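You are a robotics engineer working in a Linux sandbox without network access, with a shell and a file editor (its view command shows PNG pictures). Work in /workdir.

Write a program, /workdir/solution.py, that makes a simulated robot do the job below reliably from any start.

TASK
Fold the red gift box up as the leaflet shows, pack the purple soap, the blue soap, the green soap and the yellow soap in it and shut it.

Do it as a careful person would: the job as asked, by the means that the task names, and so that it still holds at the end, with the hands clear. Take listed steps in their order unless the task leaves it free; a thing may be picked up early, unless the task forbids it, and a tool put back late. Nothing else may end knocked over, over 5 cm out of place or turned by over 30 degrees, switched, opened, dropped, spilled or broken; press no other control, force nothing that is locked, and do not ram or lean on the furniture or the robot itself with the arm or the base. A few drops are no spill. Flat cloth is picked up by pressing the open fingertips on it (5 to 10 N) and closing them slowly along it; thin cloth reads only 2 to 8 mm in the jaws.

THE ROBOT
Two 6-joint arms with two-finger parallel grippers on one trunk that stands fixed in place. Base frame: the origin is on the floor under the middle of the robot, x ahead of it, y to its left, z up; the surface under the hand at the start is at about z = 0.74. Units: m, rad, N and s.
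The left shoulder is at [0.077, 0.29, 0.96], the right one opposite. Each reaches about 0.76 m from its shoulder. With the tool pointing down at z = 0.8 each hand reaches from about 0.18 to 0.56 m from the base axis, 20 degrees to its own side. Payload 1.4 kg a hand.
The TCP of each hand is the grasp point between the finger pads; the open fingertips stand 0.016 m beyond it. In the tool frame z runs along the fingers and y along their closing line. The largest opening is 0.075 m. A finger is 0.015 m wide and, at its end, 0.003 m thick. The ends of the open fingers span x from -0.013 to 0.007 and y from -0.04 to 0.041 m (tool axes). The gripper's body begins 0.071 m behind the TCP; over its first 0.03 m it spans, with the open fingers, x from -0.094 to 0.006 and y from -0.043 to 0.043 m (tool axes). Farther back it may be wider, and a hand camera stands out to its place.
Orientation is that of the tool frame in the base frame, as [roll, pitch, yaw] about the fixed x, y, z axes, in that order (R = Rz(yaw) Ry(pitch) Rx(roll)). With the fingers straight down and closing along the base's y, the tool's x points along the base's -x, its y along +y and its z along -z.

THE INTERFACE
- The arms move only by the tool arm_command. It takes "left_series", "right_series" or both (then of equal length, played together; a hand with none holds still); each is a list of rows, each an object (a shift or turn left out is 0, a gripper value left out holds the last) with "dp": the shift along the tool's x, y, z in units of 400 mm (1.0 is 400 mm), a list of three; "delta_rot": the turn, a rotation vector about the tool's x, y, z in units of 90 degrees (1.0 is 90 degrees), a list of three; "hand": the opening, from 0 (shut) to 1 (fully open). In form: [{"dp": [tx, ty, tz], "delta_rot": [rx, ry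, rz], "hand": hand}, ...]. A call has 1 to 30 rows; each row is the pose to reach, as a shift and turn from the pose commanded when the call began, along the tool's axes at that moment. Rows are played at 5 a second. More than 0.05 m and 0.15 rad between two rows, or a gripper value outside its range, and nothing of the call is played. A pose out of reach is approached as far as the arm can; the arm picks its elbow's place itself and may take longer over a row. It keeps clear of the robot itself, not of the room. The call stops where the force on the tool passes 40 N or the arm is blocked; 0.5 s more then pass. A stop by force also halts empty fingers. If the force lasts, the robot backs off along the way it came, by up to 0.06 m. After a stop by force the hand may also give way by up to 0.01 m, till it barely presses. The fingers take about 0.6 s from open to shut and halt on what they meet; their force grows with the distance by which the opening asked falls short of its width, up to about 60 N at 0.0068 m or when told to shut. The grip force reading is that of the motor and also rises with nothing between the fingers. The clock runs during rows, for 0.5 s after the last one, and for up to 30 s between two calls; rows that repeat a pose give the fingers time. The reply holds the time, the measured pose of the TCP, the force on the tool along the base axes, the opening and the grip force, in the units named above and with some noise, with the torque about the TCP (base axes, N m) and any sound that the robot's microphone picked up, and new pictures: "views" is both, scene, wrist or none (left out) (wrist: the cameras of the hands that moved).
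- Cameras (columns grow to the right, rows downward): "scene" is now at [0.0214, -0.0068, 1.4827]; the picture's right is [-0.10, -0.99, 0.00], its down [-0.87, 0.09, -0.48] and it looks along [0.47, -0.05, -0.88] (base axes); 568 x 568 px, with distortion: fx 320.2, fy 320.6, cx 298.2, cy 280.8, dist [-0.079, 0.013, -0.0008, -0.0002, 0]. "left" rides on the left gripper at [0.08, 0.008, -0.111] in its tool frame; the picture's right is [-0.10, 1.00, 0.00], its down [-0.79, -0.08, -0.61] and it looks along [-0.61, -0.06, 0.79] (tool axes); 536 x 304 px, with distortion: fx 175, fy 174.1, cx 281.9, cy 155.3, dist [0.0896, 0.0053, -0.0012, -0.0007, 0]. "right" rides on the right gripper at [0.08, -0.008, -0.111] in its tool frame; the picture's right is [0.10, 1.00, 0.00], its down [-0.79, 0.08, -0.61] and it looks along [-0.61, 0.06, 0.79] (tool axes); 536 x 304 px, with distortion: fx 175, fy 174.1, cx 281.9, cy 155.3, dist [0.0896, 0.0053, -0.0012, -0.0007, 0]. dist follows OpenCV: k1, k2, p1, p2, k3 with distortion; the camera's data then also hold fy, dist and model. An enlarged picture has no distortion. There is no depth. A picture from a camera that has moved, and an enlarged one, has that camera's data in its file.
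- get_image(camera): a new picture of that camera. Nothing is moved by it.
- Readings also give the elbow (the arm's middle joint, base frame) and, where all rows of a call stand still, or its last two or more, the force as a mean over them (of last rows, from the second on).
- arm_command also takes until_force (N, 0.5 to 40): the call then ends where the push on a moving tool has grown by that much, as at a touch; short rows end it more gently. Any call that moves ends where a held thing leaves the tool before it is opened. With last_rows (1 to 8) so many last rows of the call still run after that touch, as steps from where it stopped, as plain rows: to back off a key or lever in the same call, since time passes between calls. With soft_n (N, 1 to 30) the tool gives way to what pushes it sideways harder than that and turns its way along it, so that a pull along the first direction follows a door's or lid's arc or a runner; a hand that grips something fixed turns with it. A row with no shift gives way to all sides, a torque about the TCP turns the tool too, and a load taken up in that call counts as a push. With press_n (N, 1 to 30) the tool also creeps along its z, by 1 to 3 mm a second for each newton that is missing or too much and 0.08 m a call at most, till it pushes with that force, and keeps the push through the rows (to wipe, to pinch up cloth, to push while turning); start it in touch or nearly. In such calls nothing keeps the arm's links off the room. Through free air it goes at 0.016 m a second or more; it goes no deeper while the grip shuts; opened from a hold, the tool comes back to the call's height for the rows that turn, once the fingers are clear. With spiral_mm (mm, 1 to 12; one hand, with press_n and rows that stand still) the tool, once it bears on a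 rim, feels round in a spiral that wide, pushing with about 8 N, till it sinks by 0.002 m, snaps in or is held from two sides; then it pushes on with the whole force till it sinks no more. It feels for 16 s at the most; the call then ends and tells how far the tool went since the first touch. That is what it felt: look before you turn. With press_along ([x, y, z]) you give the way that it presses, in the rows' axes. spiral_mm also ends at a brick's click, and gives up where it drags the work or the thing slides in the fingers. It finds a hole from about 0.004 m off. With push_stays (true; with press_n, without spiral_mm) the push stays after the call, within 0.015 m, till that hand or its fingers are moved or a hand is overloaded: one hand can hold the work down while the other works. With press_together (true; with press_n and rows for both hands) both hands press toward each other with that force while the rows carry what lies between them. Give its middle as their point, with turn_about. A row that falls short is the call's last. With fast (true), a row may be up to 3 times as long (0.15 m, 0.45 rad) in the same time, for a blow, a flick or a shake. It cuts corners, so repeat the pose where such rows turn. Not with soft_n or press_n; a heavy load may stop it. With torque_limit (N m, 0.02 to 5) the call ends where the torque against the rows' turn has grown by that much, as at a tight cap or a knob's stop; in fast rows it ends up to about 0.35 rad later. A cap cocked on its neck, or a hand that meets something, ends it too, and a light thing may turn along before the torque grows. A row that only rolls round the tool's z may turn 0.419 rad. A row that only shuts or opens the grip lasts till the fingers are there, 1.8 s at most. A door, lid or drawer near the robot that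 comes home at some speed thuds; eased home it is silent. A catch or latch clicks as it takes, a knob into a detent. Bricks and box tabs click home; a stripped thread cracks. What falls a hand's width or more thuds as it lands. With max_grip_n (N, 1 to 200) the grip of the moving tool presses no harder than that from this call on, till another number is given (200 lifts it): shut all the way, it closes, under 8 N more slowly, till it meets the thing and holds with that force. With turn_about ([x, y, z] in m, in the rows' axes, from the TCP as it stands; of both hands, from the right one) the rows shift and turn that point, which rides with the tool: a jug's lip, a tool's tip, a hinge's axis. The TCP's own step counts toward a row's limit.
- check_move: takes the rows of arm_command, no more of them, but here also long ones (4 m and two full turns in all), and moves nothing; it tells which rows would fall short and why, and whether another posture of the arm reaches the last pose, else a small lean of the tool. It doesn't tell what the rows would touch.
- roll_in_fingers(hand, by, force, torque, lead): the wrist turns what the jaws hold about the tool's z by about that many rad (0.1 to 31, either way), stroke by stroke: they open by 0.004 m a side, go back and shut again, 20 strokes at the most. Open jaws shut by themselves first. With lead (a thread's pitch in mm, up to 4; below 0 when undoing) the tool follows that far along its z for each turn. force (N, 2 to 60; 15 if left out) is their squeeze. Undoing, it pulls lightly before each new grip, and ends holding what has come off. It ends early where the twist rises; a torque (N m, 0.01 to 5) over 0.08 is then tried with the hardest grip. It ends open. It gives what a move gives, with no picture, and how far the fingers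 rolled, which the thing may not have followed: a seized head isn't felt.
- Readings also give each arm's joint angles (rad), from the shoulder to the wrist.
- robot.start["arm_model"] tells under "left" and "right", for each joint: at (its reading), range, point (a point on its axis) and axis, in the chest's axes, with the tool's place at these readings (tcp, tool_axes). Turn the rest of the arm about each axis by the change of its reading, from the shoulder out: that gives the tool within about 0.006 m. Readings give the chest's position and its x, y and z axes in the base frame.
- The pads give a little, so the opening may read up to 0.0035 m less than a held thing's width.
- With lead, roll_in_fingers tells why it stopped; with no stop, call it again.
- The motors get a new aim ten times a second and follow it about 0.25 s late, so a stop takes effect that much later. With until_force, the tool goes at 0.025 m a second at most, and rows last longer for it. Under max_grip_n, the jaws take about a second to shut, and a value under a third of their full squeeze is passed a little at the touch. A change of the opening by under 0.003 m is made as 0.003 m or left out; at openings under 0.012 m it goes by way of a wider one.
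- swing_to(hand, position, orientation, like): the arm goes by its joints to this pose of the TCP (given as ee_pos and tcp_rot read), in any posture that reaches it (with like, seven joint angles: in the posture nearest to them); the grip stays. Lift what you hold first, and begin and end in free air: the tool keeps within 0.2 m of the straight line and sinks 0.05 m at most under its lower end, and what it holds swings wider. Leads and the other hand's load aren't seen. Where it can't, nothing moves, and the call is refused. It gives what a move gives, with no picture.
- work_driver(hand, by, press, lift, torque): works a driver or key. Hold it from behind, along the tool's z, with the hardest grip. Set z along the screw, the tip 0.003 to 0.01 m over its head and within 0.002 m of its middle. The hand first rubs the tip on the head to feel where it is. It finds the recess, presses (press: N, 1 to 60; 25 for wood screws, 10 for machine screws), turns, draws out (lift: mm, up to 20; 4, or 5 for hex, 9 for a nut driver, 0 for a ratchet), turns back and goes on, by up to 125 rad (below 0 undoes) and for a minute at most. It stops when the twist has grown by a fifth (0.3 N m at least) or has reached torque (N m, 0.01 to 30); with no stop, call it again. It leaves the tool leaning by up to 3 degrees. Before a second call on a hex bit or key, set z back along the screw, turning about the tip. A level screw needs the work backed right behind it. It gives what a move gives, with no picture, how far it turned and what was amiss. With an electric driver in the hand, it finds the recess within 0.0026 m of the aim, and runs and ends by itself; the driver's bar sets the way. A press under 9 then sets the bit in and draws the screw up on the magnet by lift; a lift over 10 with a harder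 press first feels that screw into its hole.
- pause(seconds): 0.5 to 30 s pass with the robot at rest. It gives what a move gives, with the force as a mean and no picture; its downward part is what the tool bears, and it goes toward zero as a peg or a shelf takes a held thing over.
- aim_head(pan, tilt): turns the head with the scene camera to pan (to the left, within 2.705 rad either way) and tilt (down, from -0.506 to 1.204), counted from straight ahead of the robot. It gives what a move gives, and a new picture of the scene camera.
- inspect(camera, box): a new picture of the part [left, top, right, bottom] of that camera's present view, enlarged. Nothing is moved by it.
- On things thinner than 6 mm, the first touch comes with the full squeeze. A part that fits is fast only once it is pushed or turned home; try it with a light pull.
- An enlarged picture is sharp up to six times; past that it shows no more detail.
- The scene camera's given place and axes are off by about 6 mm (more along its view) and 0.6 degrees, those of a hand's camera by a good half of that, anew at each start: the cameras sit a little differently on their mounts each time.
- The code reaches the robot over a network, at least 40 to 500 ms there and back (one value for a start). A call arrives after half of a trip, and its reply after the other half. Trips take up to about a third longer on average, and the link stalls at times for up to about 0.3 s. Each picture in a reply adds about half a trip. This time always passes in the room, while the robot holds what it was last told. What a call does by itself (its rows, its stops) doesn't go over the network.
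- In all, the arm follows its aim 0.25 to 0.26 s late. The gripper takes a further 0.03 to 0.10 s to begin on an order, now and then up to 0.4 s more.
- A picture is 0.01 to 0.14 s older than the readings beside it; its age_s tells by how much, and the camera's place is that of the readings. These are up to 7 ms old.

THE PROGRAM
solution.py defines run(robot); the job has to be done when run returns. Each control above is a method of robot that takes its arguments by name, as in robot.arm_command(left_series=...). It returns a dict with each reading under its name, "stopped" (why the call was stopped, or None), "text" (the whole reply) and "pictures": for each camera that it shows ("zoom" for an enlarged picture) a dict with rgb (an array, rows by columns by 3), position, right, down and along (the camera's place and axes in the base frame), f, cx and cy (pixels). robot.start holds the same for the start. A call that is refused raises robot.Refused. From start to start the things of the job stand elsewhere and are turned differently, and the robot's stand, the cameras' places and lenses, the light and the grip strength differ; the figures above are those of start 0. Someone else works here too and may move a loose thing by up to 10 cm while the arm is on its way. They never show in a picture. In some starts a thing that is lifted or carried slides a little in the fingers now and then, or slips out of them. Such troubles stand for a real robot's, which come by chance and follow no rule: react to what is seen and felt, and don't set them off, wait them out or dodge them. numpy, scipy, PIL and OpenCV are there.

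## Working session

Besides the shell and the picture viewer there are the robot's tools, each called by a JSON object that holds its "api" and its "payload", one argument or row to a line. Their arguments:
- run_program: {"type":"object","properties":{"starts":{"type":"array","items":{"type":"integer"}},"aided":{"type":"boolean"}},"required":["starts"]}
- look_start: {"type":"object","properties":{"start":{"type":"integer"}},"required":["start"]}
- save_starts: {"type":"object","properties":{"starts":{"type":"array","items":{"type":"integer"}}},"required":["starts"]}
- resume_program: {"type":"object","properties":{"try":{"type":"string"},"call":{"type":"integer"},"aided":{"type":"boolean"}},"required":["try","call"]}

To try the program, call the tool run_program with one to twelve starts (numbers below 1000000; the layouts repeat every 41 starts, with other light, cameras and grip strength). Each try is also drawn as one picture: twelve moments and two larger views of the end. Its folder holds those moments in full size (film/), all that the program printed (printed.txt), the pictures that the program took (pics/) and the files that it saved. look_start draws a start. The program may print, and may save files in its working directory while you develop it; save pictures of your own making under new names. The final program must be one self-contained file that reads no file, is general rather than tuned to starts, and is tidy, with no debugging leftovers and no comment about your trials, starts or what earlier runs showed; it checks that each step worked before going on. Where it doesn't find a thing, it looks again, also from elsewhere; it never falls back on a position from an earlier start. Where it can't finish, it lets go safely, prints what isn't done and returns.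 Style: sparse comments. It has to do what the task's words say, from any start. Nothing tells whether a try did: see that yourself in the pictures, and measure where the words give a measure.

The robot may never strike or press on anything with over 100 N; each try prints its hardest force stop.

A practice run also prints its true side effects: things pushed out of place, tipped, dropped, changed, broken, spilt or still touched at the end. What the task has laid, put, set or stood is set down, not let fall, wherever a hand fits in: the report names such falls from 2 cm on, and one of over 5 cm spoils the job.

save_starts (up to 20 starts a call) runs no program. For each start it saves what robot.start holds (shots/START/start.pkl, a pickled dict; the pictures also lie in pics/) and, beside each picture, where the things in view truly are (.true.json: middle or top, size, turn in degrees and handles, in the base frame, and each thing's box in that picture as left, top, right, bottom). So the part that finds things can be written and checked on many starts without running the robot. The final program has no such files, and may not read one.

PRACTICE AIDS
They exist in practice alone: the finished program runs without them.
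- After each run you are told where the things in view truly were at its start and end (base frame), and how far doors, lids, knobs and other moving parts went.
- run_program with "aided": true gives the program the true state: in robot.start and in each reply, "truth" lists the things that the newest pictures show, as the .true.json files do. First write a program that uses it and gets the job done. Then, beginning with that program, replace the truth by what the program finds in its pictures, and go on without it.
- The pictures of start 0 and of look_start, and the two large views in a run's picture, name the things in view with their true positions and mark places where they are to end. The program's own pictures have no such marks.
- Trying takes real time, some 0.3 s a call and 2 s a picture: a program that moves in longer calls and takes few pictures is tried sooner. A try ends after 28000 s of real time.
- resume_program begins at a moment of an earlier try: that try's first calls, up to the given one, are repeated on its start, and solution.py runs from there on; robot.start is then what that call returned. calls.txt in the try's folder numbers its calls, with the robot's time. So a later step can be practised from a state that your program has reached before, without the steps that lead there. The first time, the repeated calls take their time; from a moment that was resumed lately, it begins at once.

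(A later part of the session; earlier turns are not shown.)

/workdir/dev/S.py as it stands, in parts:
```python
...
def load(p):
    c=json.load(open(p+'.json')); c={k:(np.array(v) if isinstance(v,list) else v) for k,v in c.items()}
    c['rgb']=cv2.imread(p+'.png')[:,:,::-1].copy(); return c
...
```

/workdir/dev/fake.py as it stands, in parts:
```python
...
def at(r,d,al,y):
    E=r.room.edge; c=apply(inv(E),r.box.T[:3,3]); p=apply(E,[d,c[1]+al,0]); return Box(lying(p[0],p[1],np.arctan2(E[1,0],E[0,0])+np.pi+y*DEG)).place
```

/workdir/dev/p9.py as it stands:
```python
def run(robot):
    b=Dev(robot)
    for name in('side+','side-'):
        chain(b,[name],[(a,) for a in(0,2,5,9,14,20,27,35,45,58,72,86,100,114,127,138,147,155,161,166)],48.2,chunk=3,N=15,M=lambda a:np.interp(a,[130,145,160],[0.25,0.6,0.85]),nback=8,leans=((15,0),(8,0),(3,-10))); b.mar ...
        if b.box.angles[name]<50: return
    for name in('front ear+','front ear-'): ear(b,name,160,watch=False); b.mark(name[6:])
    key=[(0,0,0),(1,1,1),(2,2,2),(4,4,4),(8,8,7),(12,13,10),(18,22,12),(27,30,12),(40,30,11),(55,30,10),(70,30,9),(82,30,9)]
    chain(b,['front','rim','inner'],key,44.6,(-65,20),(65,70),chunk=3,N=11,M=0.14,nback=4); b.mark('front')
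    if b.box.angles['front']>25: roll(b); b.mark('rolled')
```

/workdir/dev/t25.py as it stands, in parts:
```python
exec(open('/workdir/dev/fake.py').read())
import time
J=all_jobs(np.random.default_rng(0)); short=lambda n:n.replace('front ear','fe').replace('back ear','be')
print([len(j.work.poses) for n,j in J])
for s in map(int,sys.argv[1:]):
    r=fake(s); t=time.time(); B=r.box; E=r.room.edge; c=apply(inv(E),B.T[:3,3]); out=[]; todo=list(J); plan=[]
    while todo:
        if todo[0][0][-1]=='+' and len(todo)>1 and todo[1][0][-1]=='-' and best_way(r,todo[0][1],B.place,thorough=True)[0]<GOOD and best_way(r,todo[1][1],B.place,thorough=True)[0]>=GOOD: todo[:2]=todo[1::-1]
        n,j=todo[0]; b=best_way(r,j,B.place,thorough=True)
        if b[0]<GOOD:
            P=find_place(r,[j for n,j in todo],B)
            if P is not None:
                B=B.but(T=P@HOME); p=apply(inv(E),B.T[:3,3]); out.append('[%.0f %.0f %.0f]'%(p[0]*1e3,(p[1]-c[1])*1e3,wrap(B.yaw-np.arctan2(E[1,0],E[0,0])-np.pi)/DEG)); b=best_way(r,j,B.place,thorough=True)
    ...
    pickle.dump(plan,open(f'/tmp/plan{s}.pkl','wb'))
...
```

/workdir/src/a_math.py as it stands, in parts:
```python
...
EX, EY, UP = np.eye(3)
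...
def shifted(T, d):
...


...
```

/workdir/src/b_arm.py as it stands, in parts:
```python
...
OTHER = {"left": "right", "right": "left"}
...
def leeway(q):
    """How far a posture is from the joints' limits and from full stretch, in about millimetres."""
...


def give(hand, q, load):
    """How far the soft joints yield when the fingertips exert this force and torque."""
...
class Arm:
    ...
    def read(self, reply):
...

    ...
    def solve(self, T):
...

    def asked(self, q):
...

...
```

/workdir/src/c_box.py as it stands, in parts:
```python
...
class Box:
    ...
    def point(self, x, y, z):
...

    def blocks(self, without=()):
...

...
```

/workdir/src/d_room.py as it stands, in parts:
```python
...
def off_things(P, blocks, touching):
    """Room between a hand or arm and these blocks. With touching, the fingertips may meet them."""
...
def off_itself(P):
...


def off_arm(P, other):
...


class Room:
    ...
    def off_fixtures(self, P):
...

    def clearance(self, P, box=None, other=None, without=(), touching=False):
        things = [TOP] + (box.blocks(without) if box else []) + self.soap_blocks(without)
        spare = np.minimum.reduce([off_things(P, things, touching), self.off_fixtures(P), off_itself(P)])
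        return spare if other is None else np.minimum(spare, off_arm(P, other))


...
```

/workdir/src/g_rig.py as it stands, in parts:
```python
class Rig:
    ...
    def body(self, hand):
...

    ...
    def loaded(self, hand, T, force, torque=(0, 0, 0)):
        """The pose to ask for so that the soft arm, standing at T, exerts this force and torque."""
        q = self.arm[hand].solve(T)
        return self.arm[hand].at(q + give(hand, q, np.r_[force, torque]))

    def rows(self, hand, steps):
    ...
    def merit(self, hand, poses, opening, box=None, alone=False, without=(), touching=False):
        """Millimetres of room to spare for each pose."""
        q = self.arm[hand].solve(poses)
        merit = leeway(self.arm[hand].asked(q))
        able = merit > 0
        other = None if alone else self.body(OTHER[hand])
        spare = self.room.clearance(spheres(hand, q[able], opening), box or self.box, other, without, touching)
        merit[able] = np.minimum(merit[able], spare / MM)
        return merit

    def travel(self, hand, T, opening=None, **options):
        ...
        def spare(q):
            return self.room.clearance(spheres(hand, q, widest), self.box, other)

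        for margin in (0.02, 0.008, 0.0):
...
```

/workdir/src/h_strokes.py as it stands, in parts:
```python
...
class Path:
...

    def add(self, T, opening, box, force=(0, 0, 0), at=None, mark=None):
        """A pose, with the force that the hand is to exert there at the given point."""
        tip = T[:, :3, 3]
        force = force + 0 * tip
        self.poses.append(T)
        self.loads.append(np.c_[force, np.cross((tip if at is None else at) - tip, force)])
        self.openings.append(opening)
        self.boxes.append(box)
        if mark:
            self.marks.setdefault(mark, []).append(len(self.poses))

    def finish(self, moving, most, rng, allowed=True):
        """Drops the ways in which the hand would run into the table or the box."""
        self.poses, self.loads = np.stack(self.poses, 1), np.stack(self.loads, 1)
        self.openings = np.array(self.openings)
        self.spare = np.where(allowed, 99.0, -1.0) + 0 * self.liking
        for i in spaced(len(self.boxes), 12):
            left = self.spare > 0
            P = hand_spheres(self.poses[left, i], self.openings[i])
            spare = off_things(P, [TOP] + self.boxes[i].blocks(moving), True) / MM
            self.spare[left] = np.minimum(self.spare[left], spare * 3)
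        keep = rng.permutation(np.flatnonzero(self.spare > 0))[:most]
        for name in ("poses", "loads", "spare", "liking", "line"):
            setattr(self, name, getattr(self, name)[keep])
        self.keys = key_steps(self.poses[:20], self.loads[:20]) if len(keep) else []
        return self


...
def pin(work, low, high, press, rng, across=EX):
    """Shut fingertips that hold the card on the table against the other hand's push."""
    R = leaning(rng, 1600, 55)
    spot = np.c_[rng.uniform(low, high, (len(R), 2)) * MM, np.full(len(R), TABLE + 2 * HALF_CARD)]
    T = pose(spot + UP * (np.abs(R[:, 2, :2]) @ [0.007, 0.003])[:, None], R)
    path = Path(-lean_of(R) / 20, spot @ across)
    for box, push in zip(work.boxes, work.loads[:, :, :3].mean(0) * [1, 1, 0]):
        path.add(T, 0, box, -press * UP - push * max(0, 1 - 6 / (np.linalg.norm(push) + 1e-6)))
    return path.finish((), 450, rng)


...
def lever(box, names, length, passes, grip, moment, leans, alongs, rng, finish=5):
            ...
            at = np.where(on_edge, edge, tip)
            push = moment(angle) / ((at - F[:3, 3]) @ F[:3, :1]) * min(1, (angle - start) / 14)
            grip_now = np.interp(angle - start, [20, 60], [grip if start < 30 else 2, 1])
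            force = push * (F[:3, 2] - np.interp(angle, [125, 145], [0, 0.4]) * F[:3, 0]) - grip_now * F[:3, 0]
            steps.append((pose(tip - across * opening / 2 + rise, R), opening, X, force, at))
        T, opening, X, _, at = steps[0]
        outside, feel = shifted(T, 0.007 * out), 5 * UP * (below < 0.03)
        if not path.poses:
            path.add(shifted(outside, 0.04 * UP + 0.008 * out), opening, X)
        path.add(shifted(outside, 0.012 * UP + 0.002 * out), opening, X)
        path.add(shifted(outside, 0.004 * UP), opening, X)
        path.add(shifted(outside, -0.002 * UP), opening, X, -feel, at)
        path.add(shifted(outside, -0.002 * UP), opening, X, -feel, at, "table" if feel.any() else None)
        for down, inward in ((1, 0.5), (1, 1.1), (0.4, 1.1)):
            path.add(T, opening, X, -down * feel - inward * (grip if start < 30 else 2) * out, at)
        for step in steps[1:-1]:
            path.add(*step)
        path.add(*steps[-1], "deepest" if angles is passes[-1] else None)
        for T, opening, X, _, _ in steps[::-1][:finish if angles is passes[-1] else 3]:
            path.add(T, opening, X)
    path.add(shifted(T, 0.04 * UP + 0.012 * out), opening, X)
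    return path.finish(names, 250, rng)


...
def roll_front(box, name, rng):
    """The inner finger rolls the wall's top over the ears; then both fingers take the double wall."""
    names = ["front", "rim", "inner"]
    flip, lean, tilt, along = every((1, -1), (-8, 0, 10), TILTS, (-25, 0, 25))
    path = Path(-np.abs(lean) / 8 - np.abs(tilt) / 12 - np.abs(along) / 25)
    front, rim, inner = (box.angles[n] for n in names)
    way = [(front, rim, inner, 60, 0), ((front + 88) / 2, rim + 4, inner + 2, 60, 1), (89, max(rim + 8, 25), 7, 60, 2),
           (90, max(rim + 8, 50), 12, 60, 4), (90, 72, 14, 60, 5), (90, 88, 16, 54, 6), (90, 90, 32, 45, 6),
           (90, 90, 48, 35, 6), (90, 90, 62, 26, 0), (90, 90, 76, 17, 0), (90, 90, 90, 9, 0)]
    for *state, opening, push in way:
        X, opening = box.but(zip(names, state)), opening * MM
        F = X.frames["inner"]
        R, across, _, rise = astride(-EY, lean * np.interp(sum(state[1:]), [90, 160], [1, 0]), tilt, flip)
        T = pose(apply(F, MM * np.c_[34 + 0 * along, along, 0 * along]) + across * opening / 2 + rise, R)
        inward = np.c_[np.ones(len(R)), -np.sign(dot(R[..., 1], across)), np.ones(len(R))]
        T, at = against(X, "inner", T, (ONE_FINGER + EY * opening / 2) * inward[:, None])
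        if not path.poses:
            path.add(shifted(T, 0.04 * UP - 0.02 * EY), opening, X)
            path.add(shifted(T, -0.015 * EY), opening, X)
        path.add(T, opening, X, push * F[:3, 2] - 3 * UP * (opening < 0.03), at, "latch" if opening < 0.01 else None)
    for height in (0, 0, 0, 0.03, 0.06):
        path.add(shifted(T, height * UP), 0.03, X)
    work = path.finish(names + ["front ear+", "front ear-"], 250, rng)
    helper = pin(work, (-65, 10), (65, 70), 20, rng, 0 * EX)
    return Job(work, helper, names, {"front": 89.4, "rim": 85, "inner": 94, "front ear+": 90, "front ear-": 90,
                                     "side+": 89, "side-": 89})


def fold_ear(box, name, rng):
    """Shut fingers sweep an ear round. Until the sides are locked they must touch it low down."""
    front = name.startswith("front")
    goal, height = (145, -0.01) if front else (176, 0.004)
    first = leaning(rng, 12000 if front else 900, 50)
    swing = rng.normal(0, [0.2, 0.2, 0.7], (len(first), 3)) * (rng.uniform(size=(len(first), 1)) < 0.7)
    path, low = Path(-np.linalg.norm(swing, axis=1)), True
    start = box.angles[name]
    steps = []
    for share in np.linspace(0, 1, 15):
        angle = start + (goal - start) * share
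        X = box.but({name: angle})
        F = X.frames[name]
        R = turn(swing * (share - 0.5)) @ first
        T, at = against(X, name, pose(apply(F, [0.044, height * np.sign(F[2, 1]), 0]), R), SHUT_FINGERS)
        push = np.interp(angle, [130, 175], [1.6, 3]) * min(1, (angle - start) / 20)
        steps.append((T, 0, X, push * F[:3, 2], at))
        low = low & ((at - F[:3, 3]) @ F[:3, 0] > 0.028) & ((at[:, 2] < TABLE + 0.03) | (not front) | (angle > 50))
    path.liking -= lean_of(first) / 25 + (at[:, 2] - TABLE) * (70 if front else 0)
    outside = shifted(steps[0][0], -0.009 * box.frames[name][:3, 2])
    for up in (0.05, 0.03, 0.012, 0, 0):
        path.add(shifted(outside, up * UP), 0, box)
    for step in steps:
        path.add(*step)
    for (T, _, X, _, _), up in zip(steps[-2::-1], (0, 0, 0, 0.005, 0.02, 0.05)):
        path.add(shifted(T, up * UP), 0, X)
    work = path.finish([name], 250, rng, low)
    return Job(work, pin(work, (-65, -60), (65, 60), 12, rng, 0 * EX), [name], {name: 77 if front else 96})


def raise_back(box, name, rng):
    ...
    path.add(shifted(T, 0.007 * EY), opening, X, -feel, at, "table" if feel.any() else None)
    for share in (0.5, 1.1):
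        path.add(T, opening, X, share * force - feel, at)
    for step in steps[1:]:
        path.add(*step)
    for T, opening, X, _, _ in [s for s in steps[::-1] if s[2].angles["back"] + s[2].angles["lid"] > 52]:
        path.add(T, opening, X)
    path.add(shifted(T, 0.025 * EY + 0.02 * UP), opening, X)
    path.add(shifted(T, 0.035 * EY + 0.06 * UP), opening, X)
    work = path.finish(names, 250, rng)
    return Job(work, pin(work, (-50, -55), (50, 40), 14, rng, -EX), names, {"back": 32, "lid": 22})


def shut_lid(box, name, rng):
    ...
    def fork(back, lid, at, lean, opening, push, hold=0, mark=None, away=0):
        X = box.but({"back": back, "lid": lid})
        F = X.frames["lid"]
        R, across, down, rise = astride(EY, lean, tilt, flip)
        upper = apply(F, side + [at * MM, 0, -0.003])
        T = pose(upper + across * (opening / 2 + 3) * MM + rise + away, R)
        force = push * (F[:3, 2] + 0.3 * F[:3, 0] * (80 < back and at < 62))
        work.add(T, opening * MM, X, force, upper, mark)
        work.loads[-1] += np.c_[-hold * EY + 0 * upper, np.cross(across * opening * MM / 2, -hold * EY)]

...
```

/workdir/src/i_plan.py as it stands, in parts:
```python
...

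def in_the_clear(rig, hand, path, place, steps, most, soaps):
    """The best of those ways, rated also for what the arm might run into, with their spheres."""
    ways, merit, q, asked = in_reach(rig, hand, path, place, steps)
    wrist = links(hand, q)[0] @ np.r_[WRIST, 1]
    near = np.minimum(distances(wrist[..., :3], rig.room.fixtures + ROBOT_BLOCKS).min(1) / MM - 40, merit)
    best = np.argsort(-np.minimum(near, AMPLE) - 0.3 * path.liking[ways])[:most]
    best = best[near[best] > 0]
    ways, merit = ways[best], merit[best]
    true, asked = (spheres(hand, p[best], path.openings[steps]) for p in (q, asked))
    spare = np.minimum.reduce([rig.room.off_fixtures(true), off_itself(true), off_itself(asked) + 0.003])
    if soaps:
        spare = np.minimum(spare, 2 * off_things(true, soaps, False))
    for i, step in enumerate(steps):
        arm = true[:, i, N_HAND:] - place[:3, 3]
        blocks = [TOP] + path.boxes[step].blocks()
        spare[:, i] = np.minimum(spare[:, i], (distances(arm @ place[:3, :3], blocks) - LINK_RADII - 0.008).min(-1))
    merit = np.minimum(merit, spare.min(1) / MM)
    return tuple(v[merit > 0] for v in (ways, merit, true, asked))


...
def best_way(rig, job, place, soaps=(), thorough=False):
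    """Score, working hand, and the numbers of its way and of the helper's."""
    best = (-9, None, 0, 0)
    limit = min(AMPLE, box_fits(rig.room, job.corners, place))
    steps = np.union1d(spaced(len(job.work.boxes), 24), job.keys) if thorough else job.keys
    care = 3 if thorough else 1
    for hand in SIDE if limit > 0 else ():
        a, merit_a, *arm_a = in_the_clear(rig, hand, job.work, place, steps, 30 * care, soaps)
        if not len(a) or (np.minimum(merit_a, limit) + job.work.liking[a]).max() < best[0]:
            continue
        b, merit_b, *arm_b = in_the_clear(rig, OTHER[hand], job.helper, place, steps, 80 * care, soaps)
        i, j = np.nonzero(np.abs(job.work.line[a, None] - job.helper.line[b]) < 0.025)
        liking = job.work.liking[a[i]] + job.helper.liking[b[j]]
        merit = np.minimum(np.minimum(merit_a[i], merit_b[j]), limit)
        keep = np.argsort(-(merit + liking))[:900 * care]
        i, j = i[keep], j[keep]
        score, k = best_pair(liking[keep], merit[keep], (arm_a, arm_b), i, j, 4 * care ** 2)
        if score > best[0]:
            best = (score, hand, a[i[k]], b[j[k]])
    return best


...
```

```bash
cd /workdir; python - <<'EOF'
p='/workdir/src/h_strokes.py'; s=open(p).read()
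old=s[s.index('    def add(self'):s.index('    def finish(')]
new='''    def add(self, T, opening, box, force=(0, 0, 0), at=None, mark=None, times=1):
        """A pose, with the force that the hand is to exert there at the given point."""
        tip = T[:, :3, 3]
        force = force + 0 * tip
        self.poses += [T] * times
        self.loads += [np.c_[force, np.cross((tip if at is None else at) - tip, force)]] * times
        self.openings += [opening] * times
        self.boxes += [box] * times
        if mark:
            self.marks[len(self.poses)] = mark

'''
s=s.replace(old,new)
old=s[s.index('    for box, push in zip(work.boxes'):s.index('TILTS =')]
new='''    pushes = work.loads[:, :, :3].mean(0) * [1, 1, 0]
    for i, (box, push) in enumerate(zip(work.boxes, pushes)):
        early = min(i, len(pushes) - 1 - i + 1 * (i < len(pushes) - 1))
        height, force = np.interp(early, [0, 1, 2, 3], [0.04, 0.012, 0.003, 0]), np.interp(early, [2, 3, 5], [0, 5, press])
        path.add(shifted(T, height * UP), 0, box, -force * UP - push * max(0, 1 - 6 / (np.linalg.norm(push) + 1e-6)))
    return path.finish((), 450, rng)


'''.replace('min(i, len(pushes) - 1 - i + 1 * (i < len(pushes) - 1))','min(i, 1.7 * (len(pushes) - 1 - i))')
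s=s.replace(old,new)
s=s.replace("path.add(shifted(outside, 0.04 * UP + 0.008 * out), opening, X)","path.add(shifted(outside, 0.04 * UP + 0.008 * out), opening, X, times=2)")
s=s.replace("    path.add(shifted(T, 0.04 * UP + 0.012 * out), opening, X)\n","    path.add(shifted(T, 0.025 * UP + 0.008 * out), opening, X)\n    path.add(shifted(T, 0.045 * UP + 0.012 * out), opening, X, times=3)\n")
s=s.replace('''        path.add(*steps[-1], "deepest" if angles is passes[-1] else None)''','''        path.add(*steps[-1], "deepest")''')
s=s.replace("path.add(shifted(T, 0.04 * UP - 0.02 * EY), opening, X)","path.add(shifted(T, 0.04 * UP - 0.02 * EY), opening, X, times=3)")
s=s.replace("for height in (0, 0, 0, 0.03, 0.06):","for height in (0, 0, 0, 0.03, 0.06, 0.06, 0.06):")
s=s.replace("(0, 0, 0, 0.005, 0.02, 0.05)):\n        path.add(shifted(T, up * UP), 0, X)","(0, 0, 0, 0.005, 0.02, 0.05)):\n        path.add(shifted(T, up * UP), 0, X, times=3 if up == 0.05 else 1)")
s=s.replace("path.add(shifted(T, 0.035 * EY + 0.06 * UP), opening, X)","path.add(shifted(T, 0.035 * EY + 0.06 * UP), opening, X, times=2)")
s=s.replace('''work.loads[-1] += np.c_[''','''work.loads[-1] = work.loads[-1] + np.c_[''')
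s=s.replace('{"back": 32, "lid": 22}','{"back": 32, "lid": 28}')
open(p,'w').write(s)

p='/workdir/src/i_plan.py'; s=open(p).read()
s=s.replace('def in_the_clear(rig, hand, path, place, steps, most, soaps):','def in_the_clear(rig, hand, path, place, steps, most, soaps, moving=()):')
s=s.replace('path.boxes[step].blocks()','path.boxes[step].blocks(moving)').replace('steps, 30 * care, soaps)','steps, 30 * care, soaps, job.moving)')
open(p,'w').write(s)

p='/workdir/src/d_room.py'; s=open(p).read()
s=s.replace('''box=None, other=None, without=(), touching=False):''','''box=None, others=(), without=(), touching=False):''')
s=s.replace('''        spare = np.minimum.reduce([off_things(P, things, touching), self.off_fixtures(P), off_itself(P)])
        return spare if other is None else np.minimum(spare, off_arm(P, other))
''','''        return np.minimum.reduce([off_things(P, things, touching), self.off_fixtures(P), off_itself(P)]
                                 + [off_arm(P, other) for other in others])
''')
open(p,'w').write(s)
p='/workdir/src/g_rig.py'; s=open(p).read()
s=s.replace("other = None if alone else self.body(OTHER[hand])","others = [] if alone else [self.body(OTHER[hand])]").replace("box or self.box, other, without","box or self.box, others, without")
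s=s.replace("self.box, other)\n","self.box, [other])\n")
s=s.replace('''        q = self.arm[hand].solve(poses)
        merit = leeway(self.arm[hand].asked(q))
        able = merit > 0
''','''        q = self.arm[hand].solve(poses)
        merit = leeway(self.arm[hand].asked(q))
        able = merit > 0
        if not able.any():
            return merit
''')
s=s.replace('''        q = self.arm[hand].solve(T)
        return self.arm[hand].at(q + give(hand, q, np.r_[force, torque]))
''','''        q = self.arm[hand].solve(T)
        return self.arm[hand].at(q + give(hand, q, np.concatenate(np.broadcast_arrays(force, torque), -1)))
''')
open(p,'w').write(s)
EOF
export OMP_NUM_THREADS=1 OPENBLAS_NUM_THREADS=1; (python dev/t25.py 3 16 25 0 26 & python dev/t25.py 4 17 1 29 14; wait)
```

```text
[144, 144, 172, 168, 144, 120, 209, 198, 135, 135, 114, 94, 48]
3 [145 45 3] side+L12 side-R11 fe+L12 fe-L11 frontL13 innerL14 be-R12 [145 225 0] be+R12 wing+L12 wing-R12 flapR12 backR12 lidR9 13s
[144, 144, 172, 168, 144, 120, 209, 198, 135, 135, 114, 94, 48]
4 side-R11 [170 45 0] side+L13 fe+L12 fe-L11 frontL11 innerL13 [170 315 0] be+R12 be-R13 wing+L13 wing-R11 flapR13 [170 270 0] backR10 lidR11 20s
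16 [145 90 -33] side+L12 side-R8 fe+L8 [95 225 11] fe-L11 frontL14 innerL13 be+R12 be-R13 wing-R9 [95 315 11] wing+L12 flapR14 backR14 lidR13 16s
17 [120 135 -23] side+L9 side-R8 fe+L12 [120 135 -11] fe-L11 frontL13 innerL13 be+R13 be-R13 [170 315 -11] wing+L8 wing-R7 flapR14 backR11 lidR14 15s
25 [145 45 11] side+L13 side-R11 fe+L12 fe-L12 frontL14 innerL14 be-R13 [95 225 11] be+R12 wing+L11 wing-R13 flapR13 [145 180 11] backR10 lidR13 15s
1 side+L6 [145 45 11] side-R11 fe+L12 fe-L11 frontL14 innerL13 be-R13 [170 180 0] be+R12 wing+L12 wing-R10 flapR12 backR12 [170 180 11] lidR13 13s
0 [145 0 -35] side+L9 side-R7 fe+L12 [145 0 -11] fe-L12 frontL12 innerL13 be+R13 be-R13 [145 135 0] wing+R12 wing-R10 flapR14 backR12 lidR14 10s
29 [170 45 -1] side+R10 [120 90 -11] side-R11 fe+L12 fe-L12 frontL12 innerL12 be+R13 be-R13 [220 360 -11] wing+L10 wing-R6 flapR14 backR10 lidR14 14s
26 side-L11 [170 0 -11] side+L9 fe+L12 fe-L9 frontL15 innerL15 be+R12 be-R13 wing-R9 [195 0 0] wing+R11 flapR14 backR12 lidR14 8s
14 side-R11 [145 135 11] side+L13 fe+L12 fe-L11 frontL13 innerL13 be-R13 [170 270 0] be+R13 wing+L12 wing-R11 flapR12 backR12 [170 270 11] lidR13 13s
```

```bash
cd /workdir; grep -l "max_grip_n=9\|click" dev/*.py; grep -n -B12 -A8 "max_grip_n=9\|max_grip_n=g" dev/p1[0-9].py dev/p9.py | head -70; cat runs/045_start26/printed.txt | tail -30; ls runs/045_start26 runs/052_start26
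```

```text
dev/t17.py
    196  [90.0, 70.2, 109.9] tab [-80.2   2.8]
  ! 197 heard: click, click
197 shut 11 l [  2.4 -85.3  17.7] e [-6.  0.  5.] [ 0.  1. -1.] F [ 2. -1. 17.] o 9.4
    198  [89.6, 80.1, 100.3] tab [-80.1   1.7]
199 down 11 l [  2.7 -85.7  11.6] e [-13.   3.   6.] [ 1.  3. -1.] F [ 1.  1. 17.] o 9.4
    200  [89.6, 82.2, 98.3] tab [-80.2   1.5]
201 down 11 l [  2.8 -85.1   9.6] e [-13.   3.   7.] [ 1.  3. -1.] F [ 0. -0. 17.] o 9.4
    202  [89.6, 82.2, 98.3] tab [-80.2   1.5]
203 open l [ -0.4 -83.4  14.9] e [-1. -0. -1.] [-0. -0. -0.] F [-0. -1. -0.] o 20.2
    204  [89.5, 81.6, 97.4] tab [-79.    1.6]
205 over l [ -0.6 -82.   60.6] e [-1. -0. -1.] [0. 0. 0.] F [ 1. -1. -1.] o 0.0
    206  [89.5, 81.6, 97.4] tab [-79.    1.6]
207 8 l [  6.4 -84.1  51.9] e [-4.  1.  3.] [ 0.  1. -0.] F [-2. -1. 12.] o 0.0
    208  [89.5, 81.7, 97.4] tab [-79.    1.6]
209 16 l [  7.1 -84.5  51. ] e [-14.   4.   6.] [1. 3. 0.] F [-0.  0. 17.] o 0.0
    210  [89.6, 82.6, 96.5] tab [-79.    1.4]
211 24 l [ 10.2 -85.1  49.2] e [-22.   7.   8.] [1. 5. 0.] F [ 0. -1. 23.] o 0.0
    212  [89.6, 85.3, 93.8] tab [-79.    1.1]
    214  [89.4, 85.2, 93.9] tab [-79.    1.2]
    218  [89.4, 85.2, 93.9] tab [-79.    1.2]
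       219 front 89 rim 85 inner 94 side+ 90 fe+ 90 be+ -40 side- 89 fe- 90 be- -33 [[0.326, 0.058, 0.741], 170.0, 0] 
MARK end 219
runs/045_start26:
calls.txt
end.pkl
film
film.png
log.pkl
pics
printed.txt
solution.py

runs/052_start26:
calls.txt
down.pkl
film
film.png
held.pkl
log.pkl
packed.pkl
pics
printed.txt
solution.py
```

```bash
cd /workdir; tail -22 runs/045_start26/solution.py; head -12 runs/045_start26/printed.txt; grep -rn "held thing left\|LOST" runs/05*/printed.txt | head; python - <<'EOF'
import pickle
L=pickle.load(open('/workdir/runs/045_start26/log.pkl','rb'))
for r in L:
    if 'click' in r['text']: print(r.keys()); print(r['text'])
EOF
```

```text
    return S
def why(b,h,T,w,X,without):
    q,room=b.arm[h].solve(T); P=spheres(h,q,w); R=b.room; d=lambda bl:((distances(P,bl)-RADII)*1000)
    hand=d(X.blocks(without)); hand[np.flatnonzero(np.tile(FINGER[:,2]>-0.02,2))]=99
    return 'room %.0f leaf %.0f plate %.0f box %.0f'%(room*80,d(R.leaflet).min()-15,d(ROBOT_BLOCKS)[:-4].min()-6,hand.min())+' q '+str(q.round(1))
def front(b):
    def key(B):
        K=np.array([(0,0,0),(1,1,1),(2,2,2),(4,4,4),(8,8,7),(12,13,10),(18,20,12),(27,26,12),(40,32,11),(55,36,10),(70,38,10),(82,38,10)],float); K0=np.array([B.angles[n] for n in('front','rim','inner')])
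        return [tuple(k) for k in K+K0*np.linspace(1,0,len(K))[:,None]]
    lever(b,['front','rim','inner'],key,44.6,(-25,20),(25,70),N=8,M=0.14,nback=4,first=9)
def tab(b,tag=''):
    b.see(quiet=True,pose_too=False); A=b.box.angles; F=Box(np.eye(4),A).frames()['inner']; print('   ',b.n,tag,[A[n] for n in('front','rim','inner')],'tab',(apply(F,[0.0476,0,0])[1:]*1000).round(1))
def run(robot):
    b=Dev(robot); h='left'; o='right'; B=b.box; R=b.where(h)[:3,:3]; T=pose(B.point(0,-83.2,16),R); tab(b)
    b.play({h:[(b.loaded(h,T,-6*UP),0)]*10},max_grip_n=9); b.sh(h,'shut %.0f'%b.reply[h+'_grip_force']); tab(b)
    b.play({h:[(b.loaded(h,shifted(T,-0.004*UP),-12*UP),0)]*3}); b.sh(h,'down %.0f'%b.reply[h+'_grip_force']); tab(b)
    b.play({h:[(b.loaded(h,shifted(T,-0.007*UP),-12*UP),0)]*3}); b.sh(h,'down %.0f'%b.reply[h+'_grip_force']); tab(b)
    b.play({h:[(T,0.02)]*3},max_grip_n=200); b.sh(h,'open'); tab(b)
    T=pose(B.point(0,-81.5,54),R); b.play({h:[shifted(T,0.008*UP)]+[(shifted(T,0.008*UP),0)]*3}); b.sh(h,'over'); tab(b)
    for f in(8,16,24): b.play({h:[b.loaded(h,T,-f*UP)]*2}); b.sh(h,f); tab(b)
    b.play({h:[T,shifted(T,0.05*UP)]}); tab(b); b.park(h); unpin(b,o,shifted(b.where(o),0.003*UP)); b.park(o); tab(b); b.see(); b.mark('end')
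run=guarded(run)
    196  [90.0, 70.2, 109.9] tab [-80.2   2.8]
  ! 197 heard: click, click
197 shut 11 l [  2.4 -85.3  17.7] e [-6.  0.  5.] [ 0.  1. -1.] F [ 2. -1. 17.] o 9.4
    198  [89.6, 80.1, 100.3] tab [-80.1   1.7]
199 down 11 l [  2.7 -85.7  11.6] e [-13.   3.   6.] [ 1.  3. -1.] F [ 1.  1. 17.] o 9.4
    200  [89.6, 82.2, 98.3] tab [-80.2   1.5]
201 down 11 l [  2.8 -85.1   9.6] e [-13.   3.   7.] [ 1.  3. -1.] F [ 0. -0. 17.] o 9.4
    202  [89.6, 82.2, 98.3] tab [-80.2   1.5]
203 open l [ -0.4 -83.4  14.9] e [-1. -0. -1.] [-0. -0. -0.] F [-0. -1. -0.] o 20.2
    204  [89.5, 81.6, 97.4] tab [-79.    1.6]
205 over l [ -0.6 -82.   60.6] e [-1. -0. -1.] [0. 0. 0.] F [ 1. -1. -1.] o 0.0
    206  [89.5, 81.6, 97.4] tab [-79.    1.6]
runs/052_start26/printed.txt:4:  ! 469 stopped in row 3 (left hand): the held thing left the tool; the commanded pose is now the measured one
runs/052_start26/printed.txt:9:  ! 485 stopped in row 5 (left hand): the held thing left the tool; the commanded pose is now the measured one
runs/054_start26/printed.txt:4:  ! 470 stopped in row 2 (left hand): the held thing left the tool; the commanded pose is now the measured one
runs/054_start26/printed.txt:5:LOST
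dict_keys(['n', 'name', 'stopped', 'text', 'clock', 'left_ee_pos', 'left_tcp_rot', 'left_force', 'left_mean force', 'left_wrist_torque', 'left_opening', 'left_grip_force', 'left_joint angles', 'left_elbow', 'right_ee_pos', 'right_tcp_rot', 'right_force', 'right_mean force', 'right_wrist_torque', 'right_opening', 'right_grip_force', 'right_joint angles', 'right_elbow', "left joints allow a turn about the tool's z of", 'chest position', 'chest axes', 'head pan, tilt', 'heard', 'asked', 'state', 'where'])
clock: 384.2
left_ee_pos: [0.328, 0.1372, 0.7758]
left_tcp_rot: [-3.06, 0.344, 3.021]
left_force: [-2.0, 1.1, 16.8]
left_mean force: [-2.11, 0.85, 16.57]
left_wrist_torque: [0.17, -0.05, -0.05]
left_opening: 0.0094
left_grip_force: 10.7
left_joint angles: [0.525, 0.337, 0.0, 2.346, 0.11, 1.628, 0.38]
left_elbow: [0.153, 0.246, 1.209]
right_ee_pos: [0.2976, -0.004, 0.7509]
right_tcp_rot: [2.78, 0.037, 2.505]
right_force: [-0.8, -0.4, 17.5]
right_mean force: [-0.08, -1.06, 18.85]
right_wrist_torque: [0.11, -0.08, 0.05]
right_opening: 0.0
right_grip_force: 41.6
right_joint angles: [0.77, 0.545, 0.0, 2.241, -0.007, 1.546, 1.405]
right_elbow: [0.173, -0.1909, 1.1859]
left joints allow a turn about the tool's z of: [2.618, -1.745]
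chest position: [-0.0002, 0.0, 0.9599]
chest axes: [[1.0, 0.0, 0.0004], [0.0, 1.0, 0.0001], [-0.0004, -0.0001, 1.0]]
head pan, tilt: [0.613, 1.0]
heard: click, click
```

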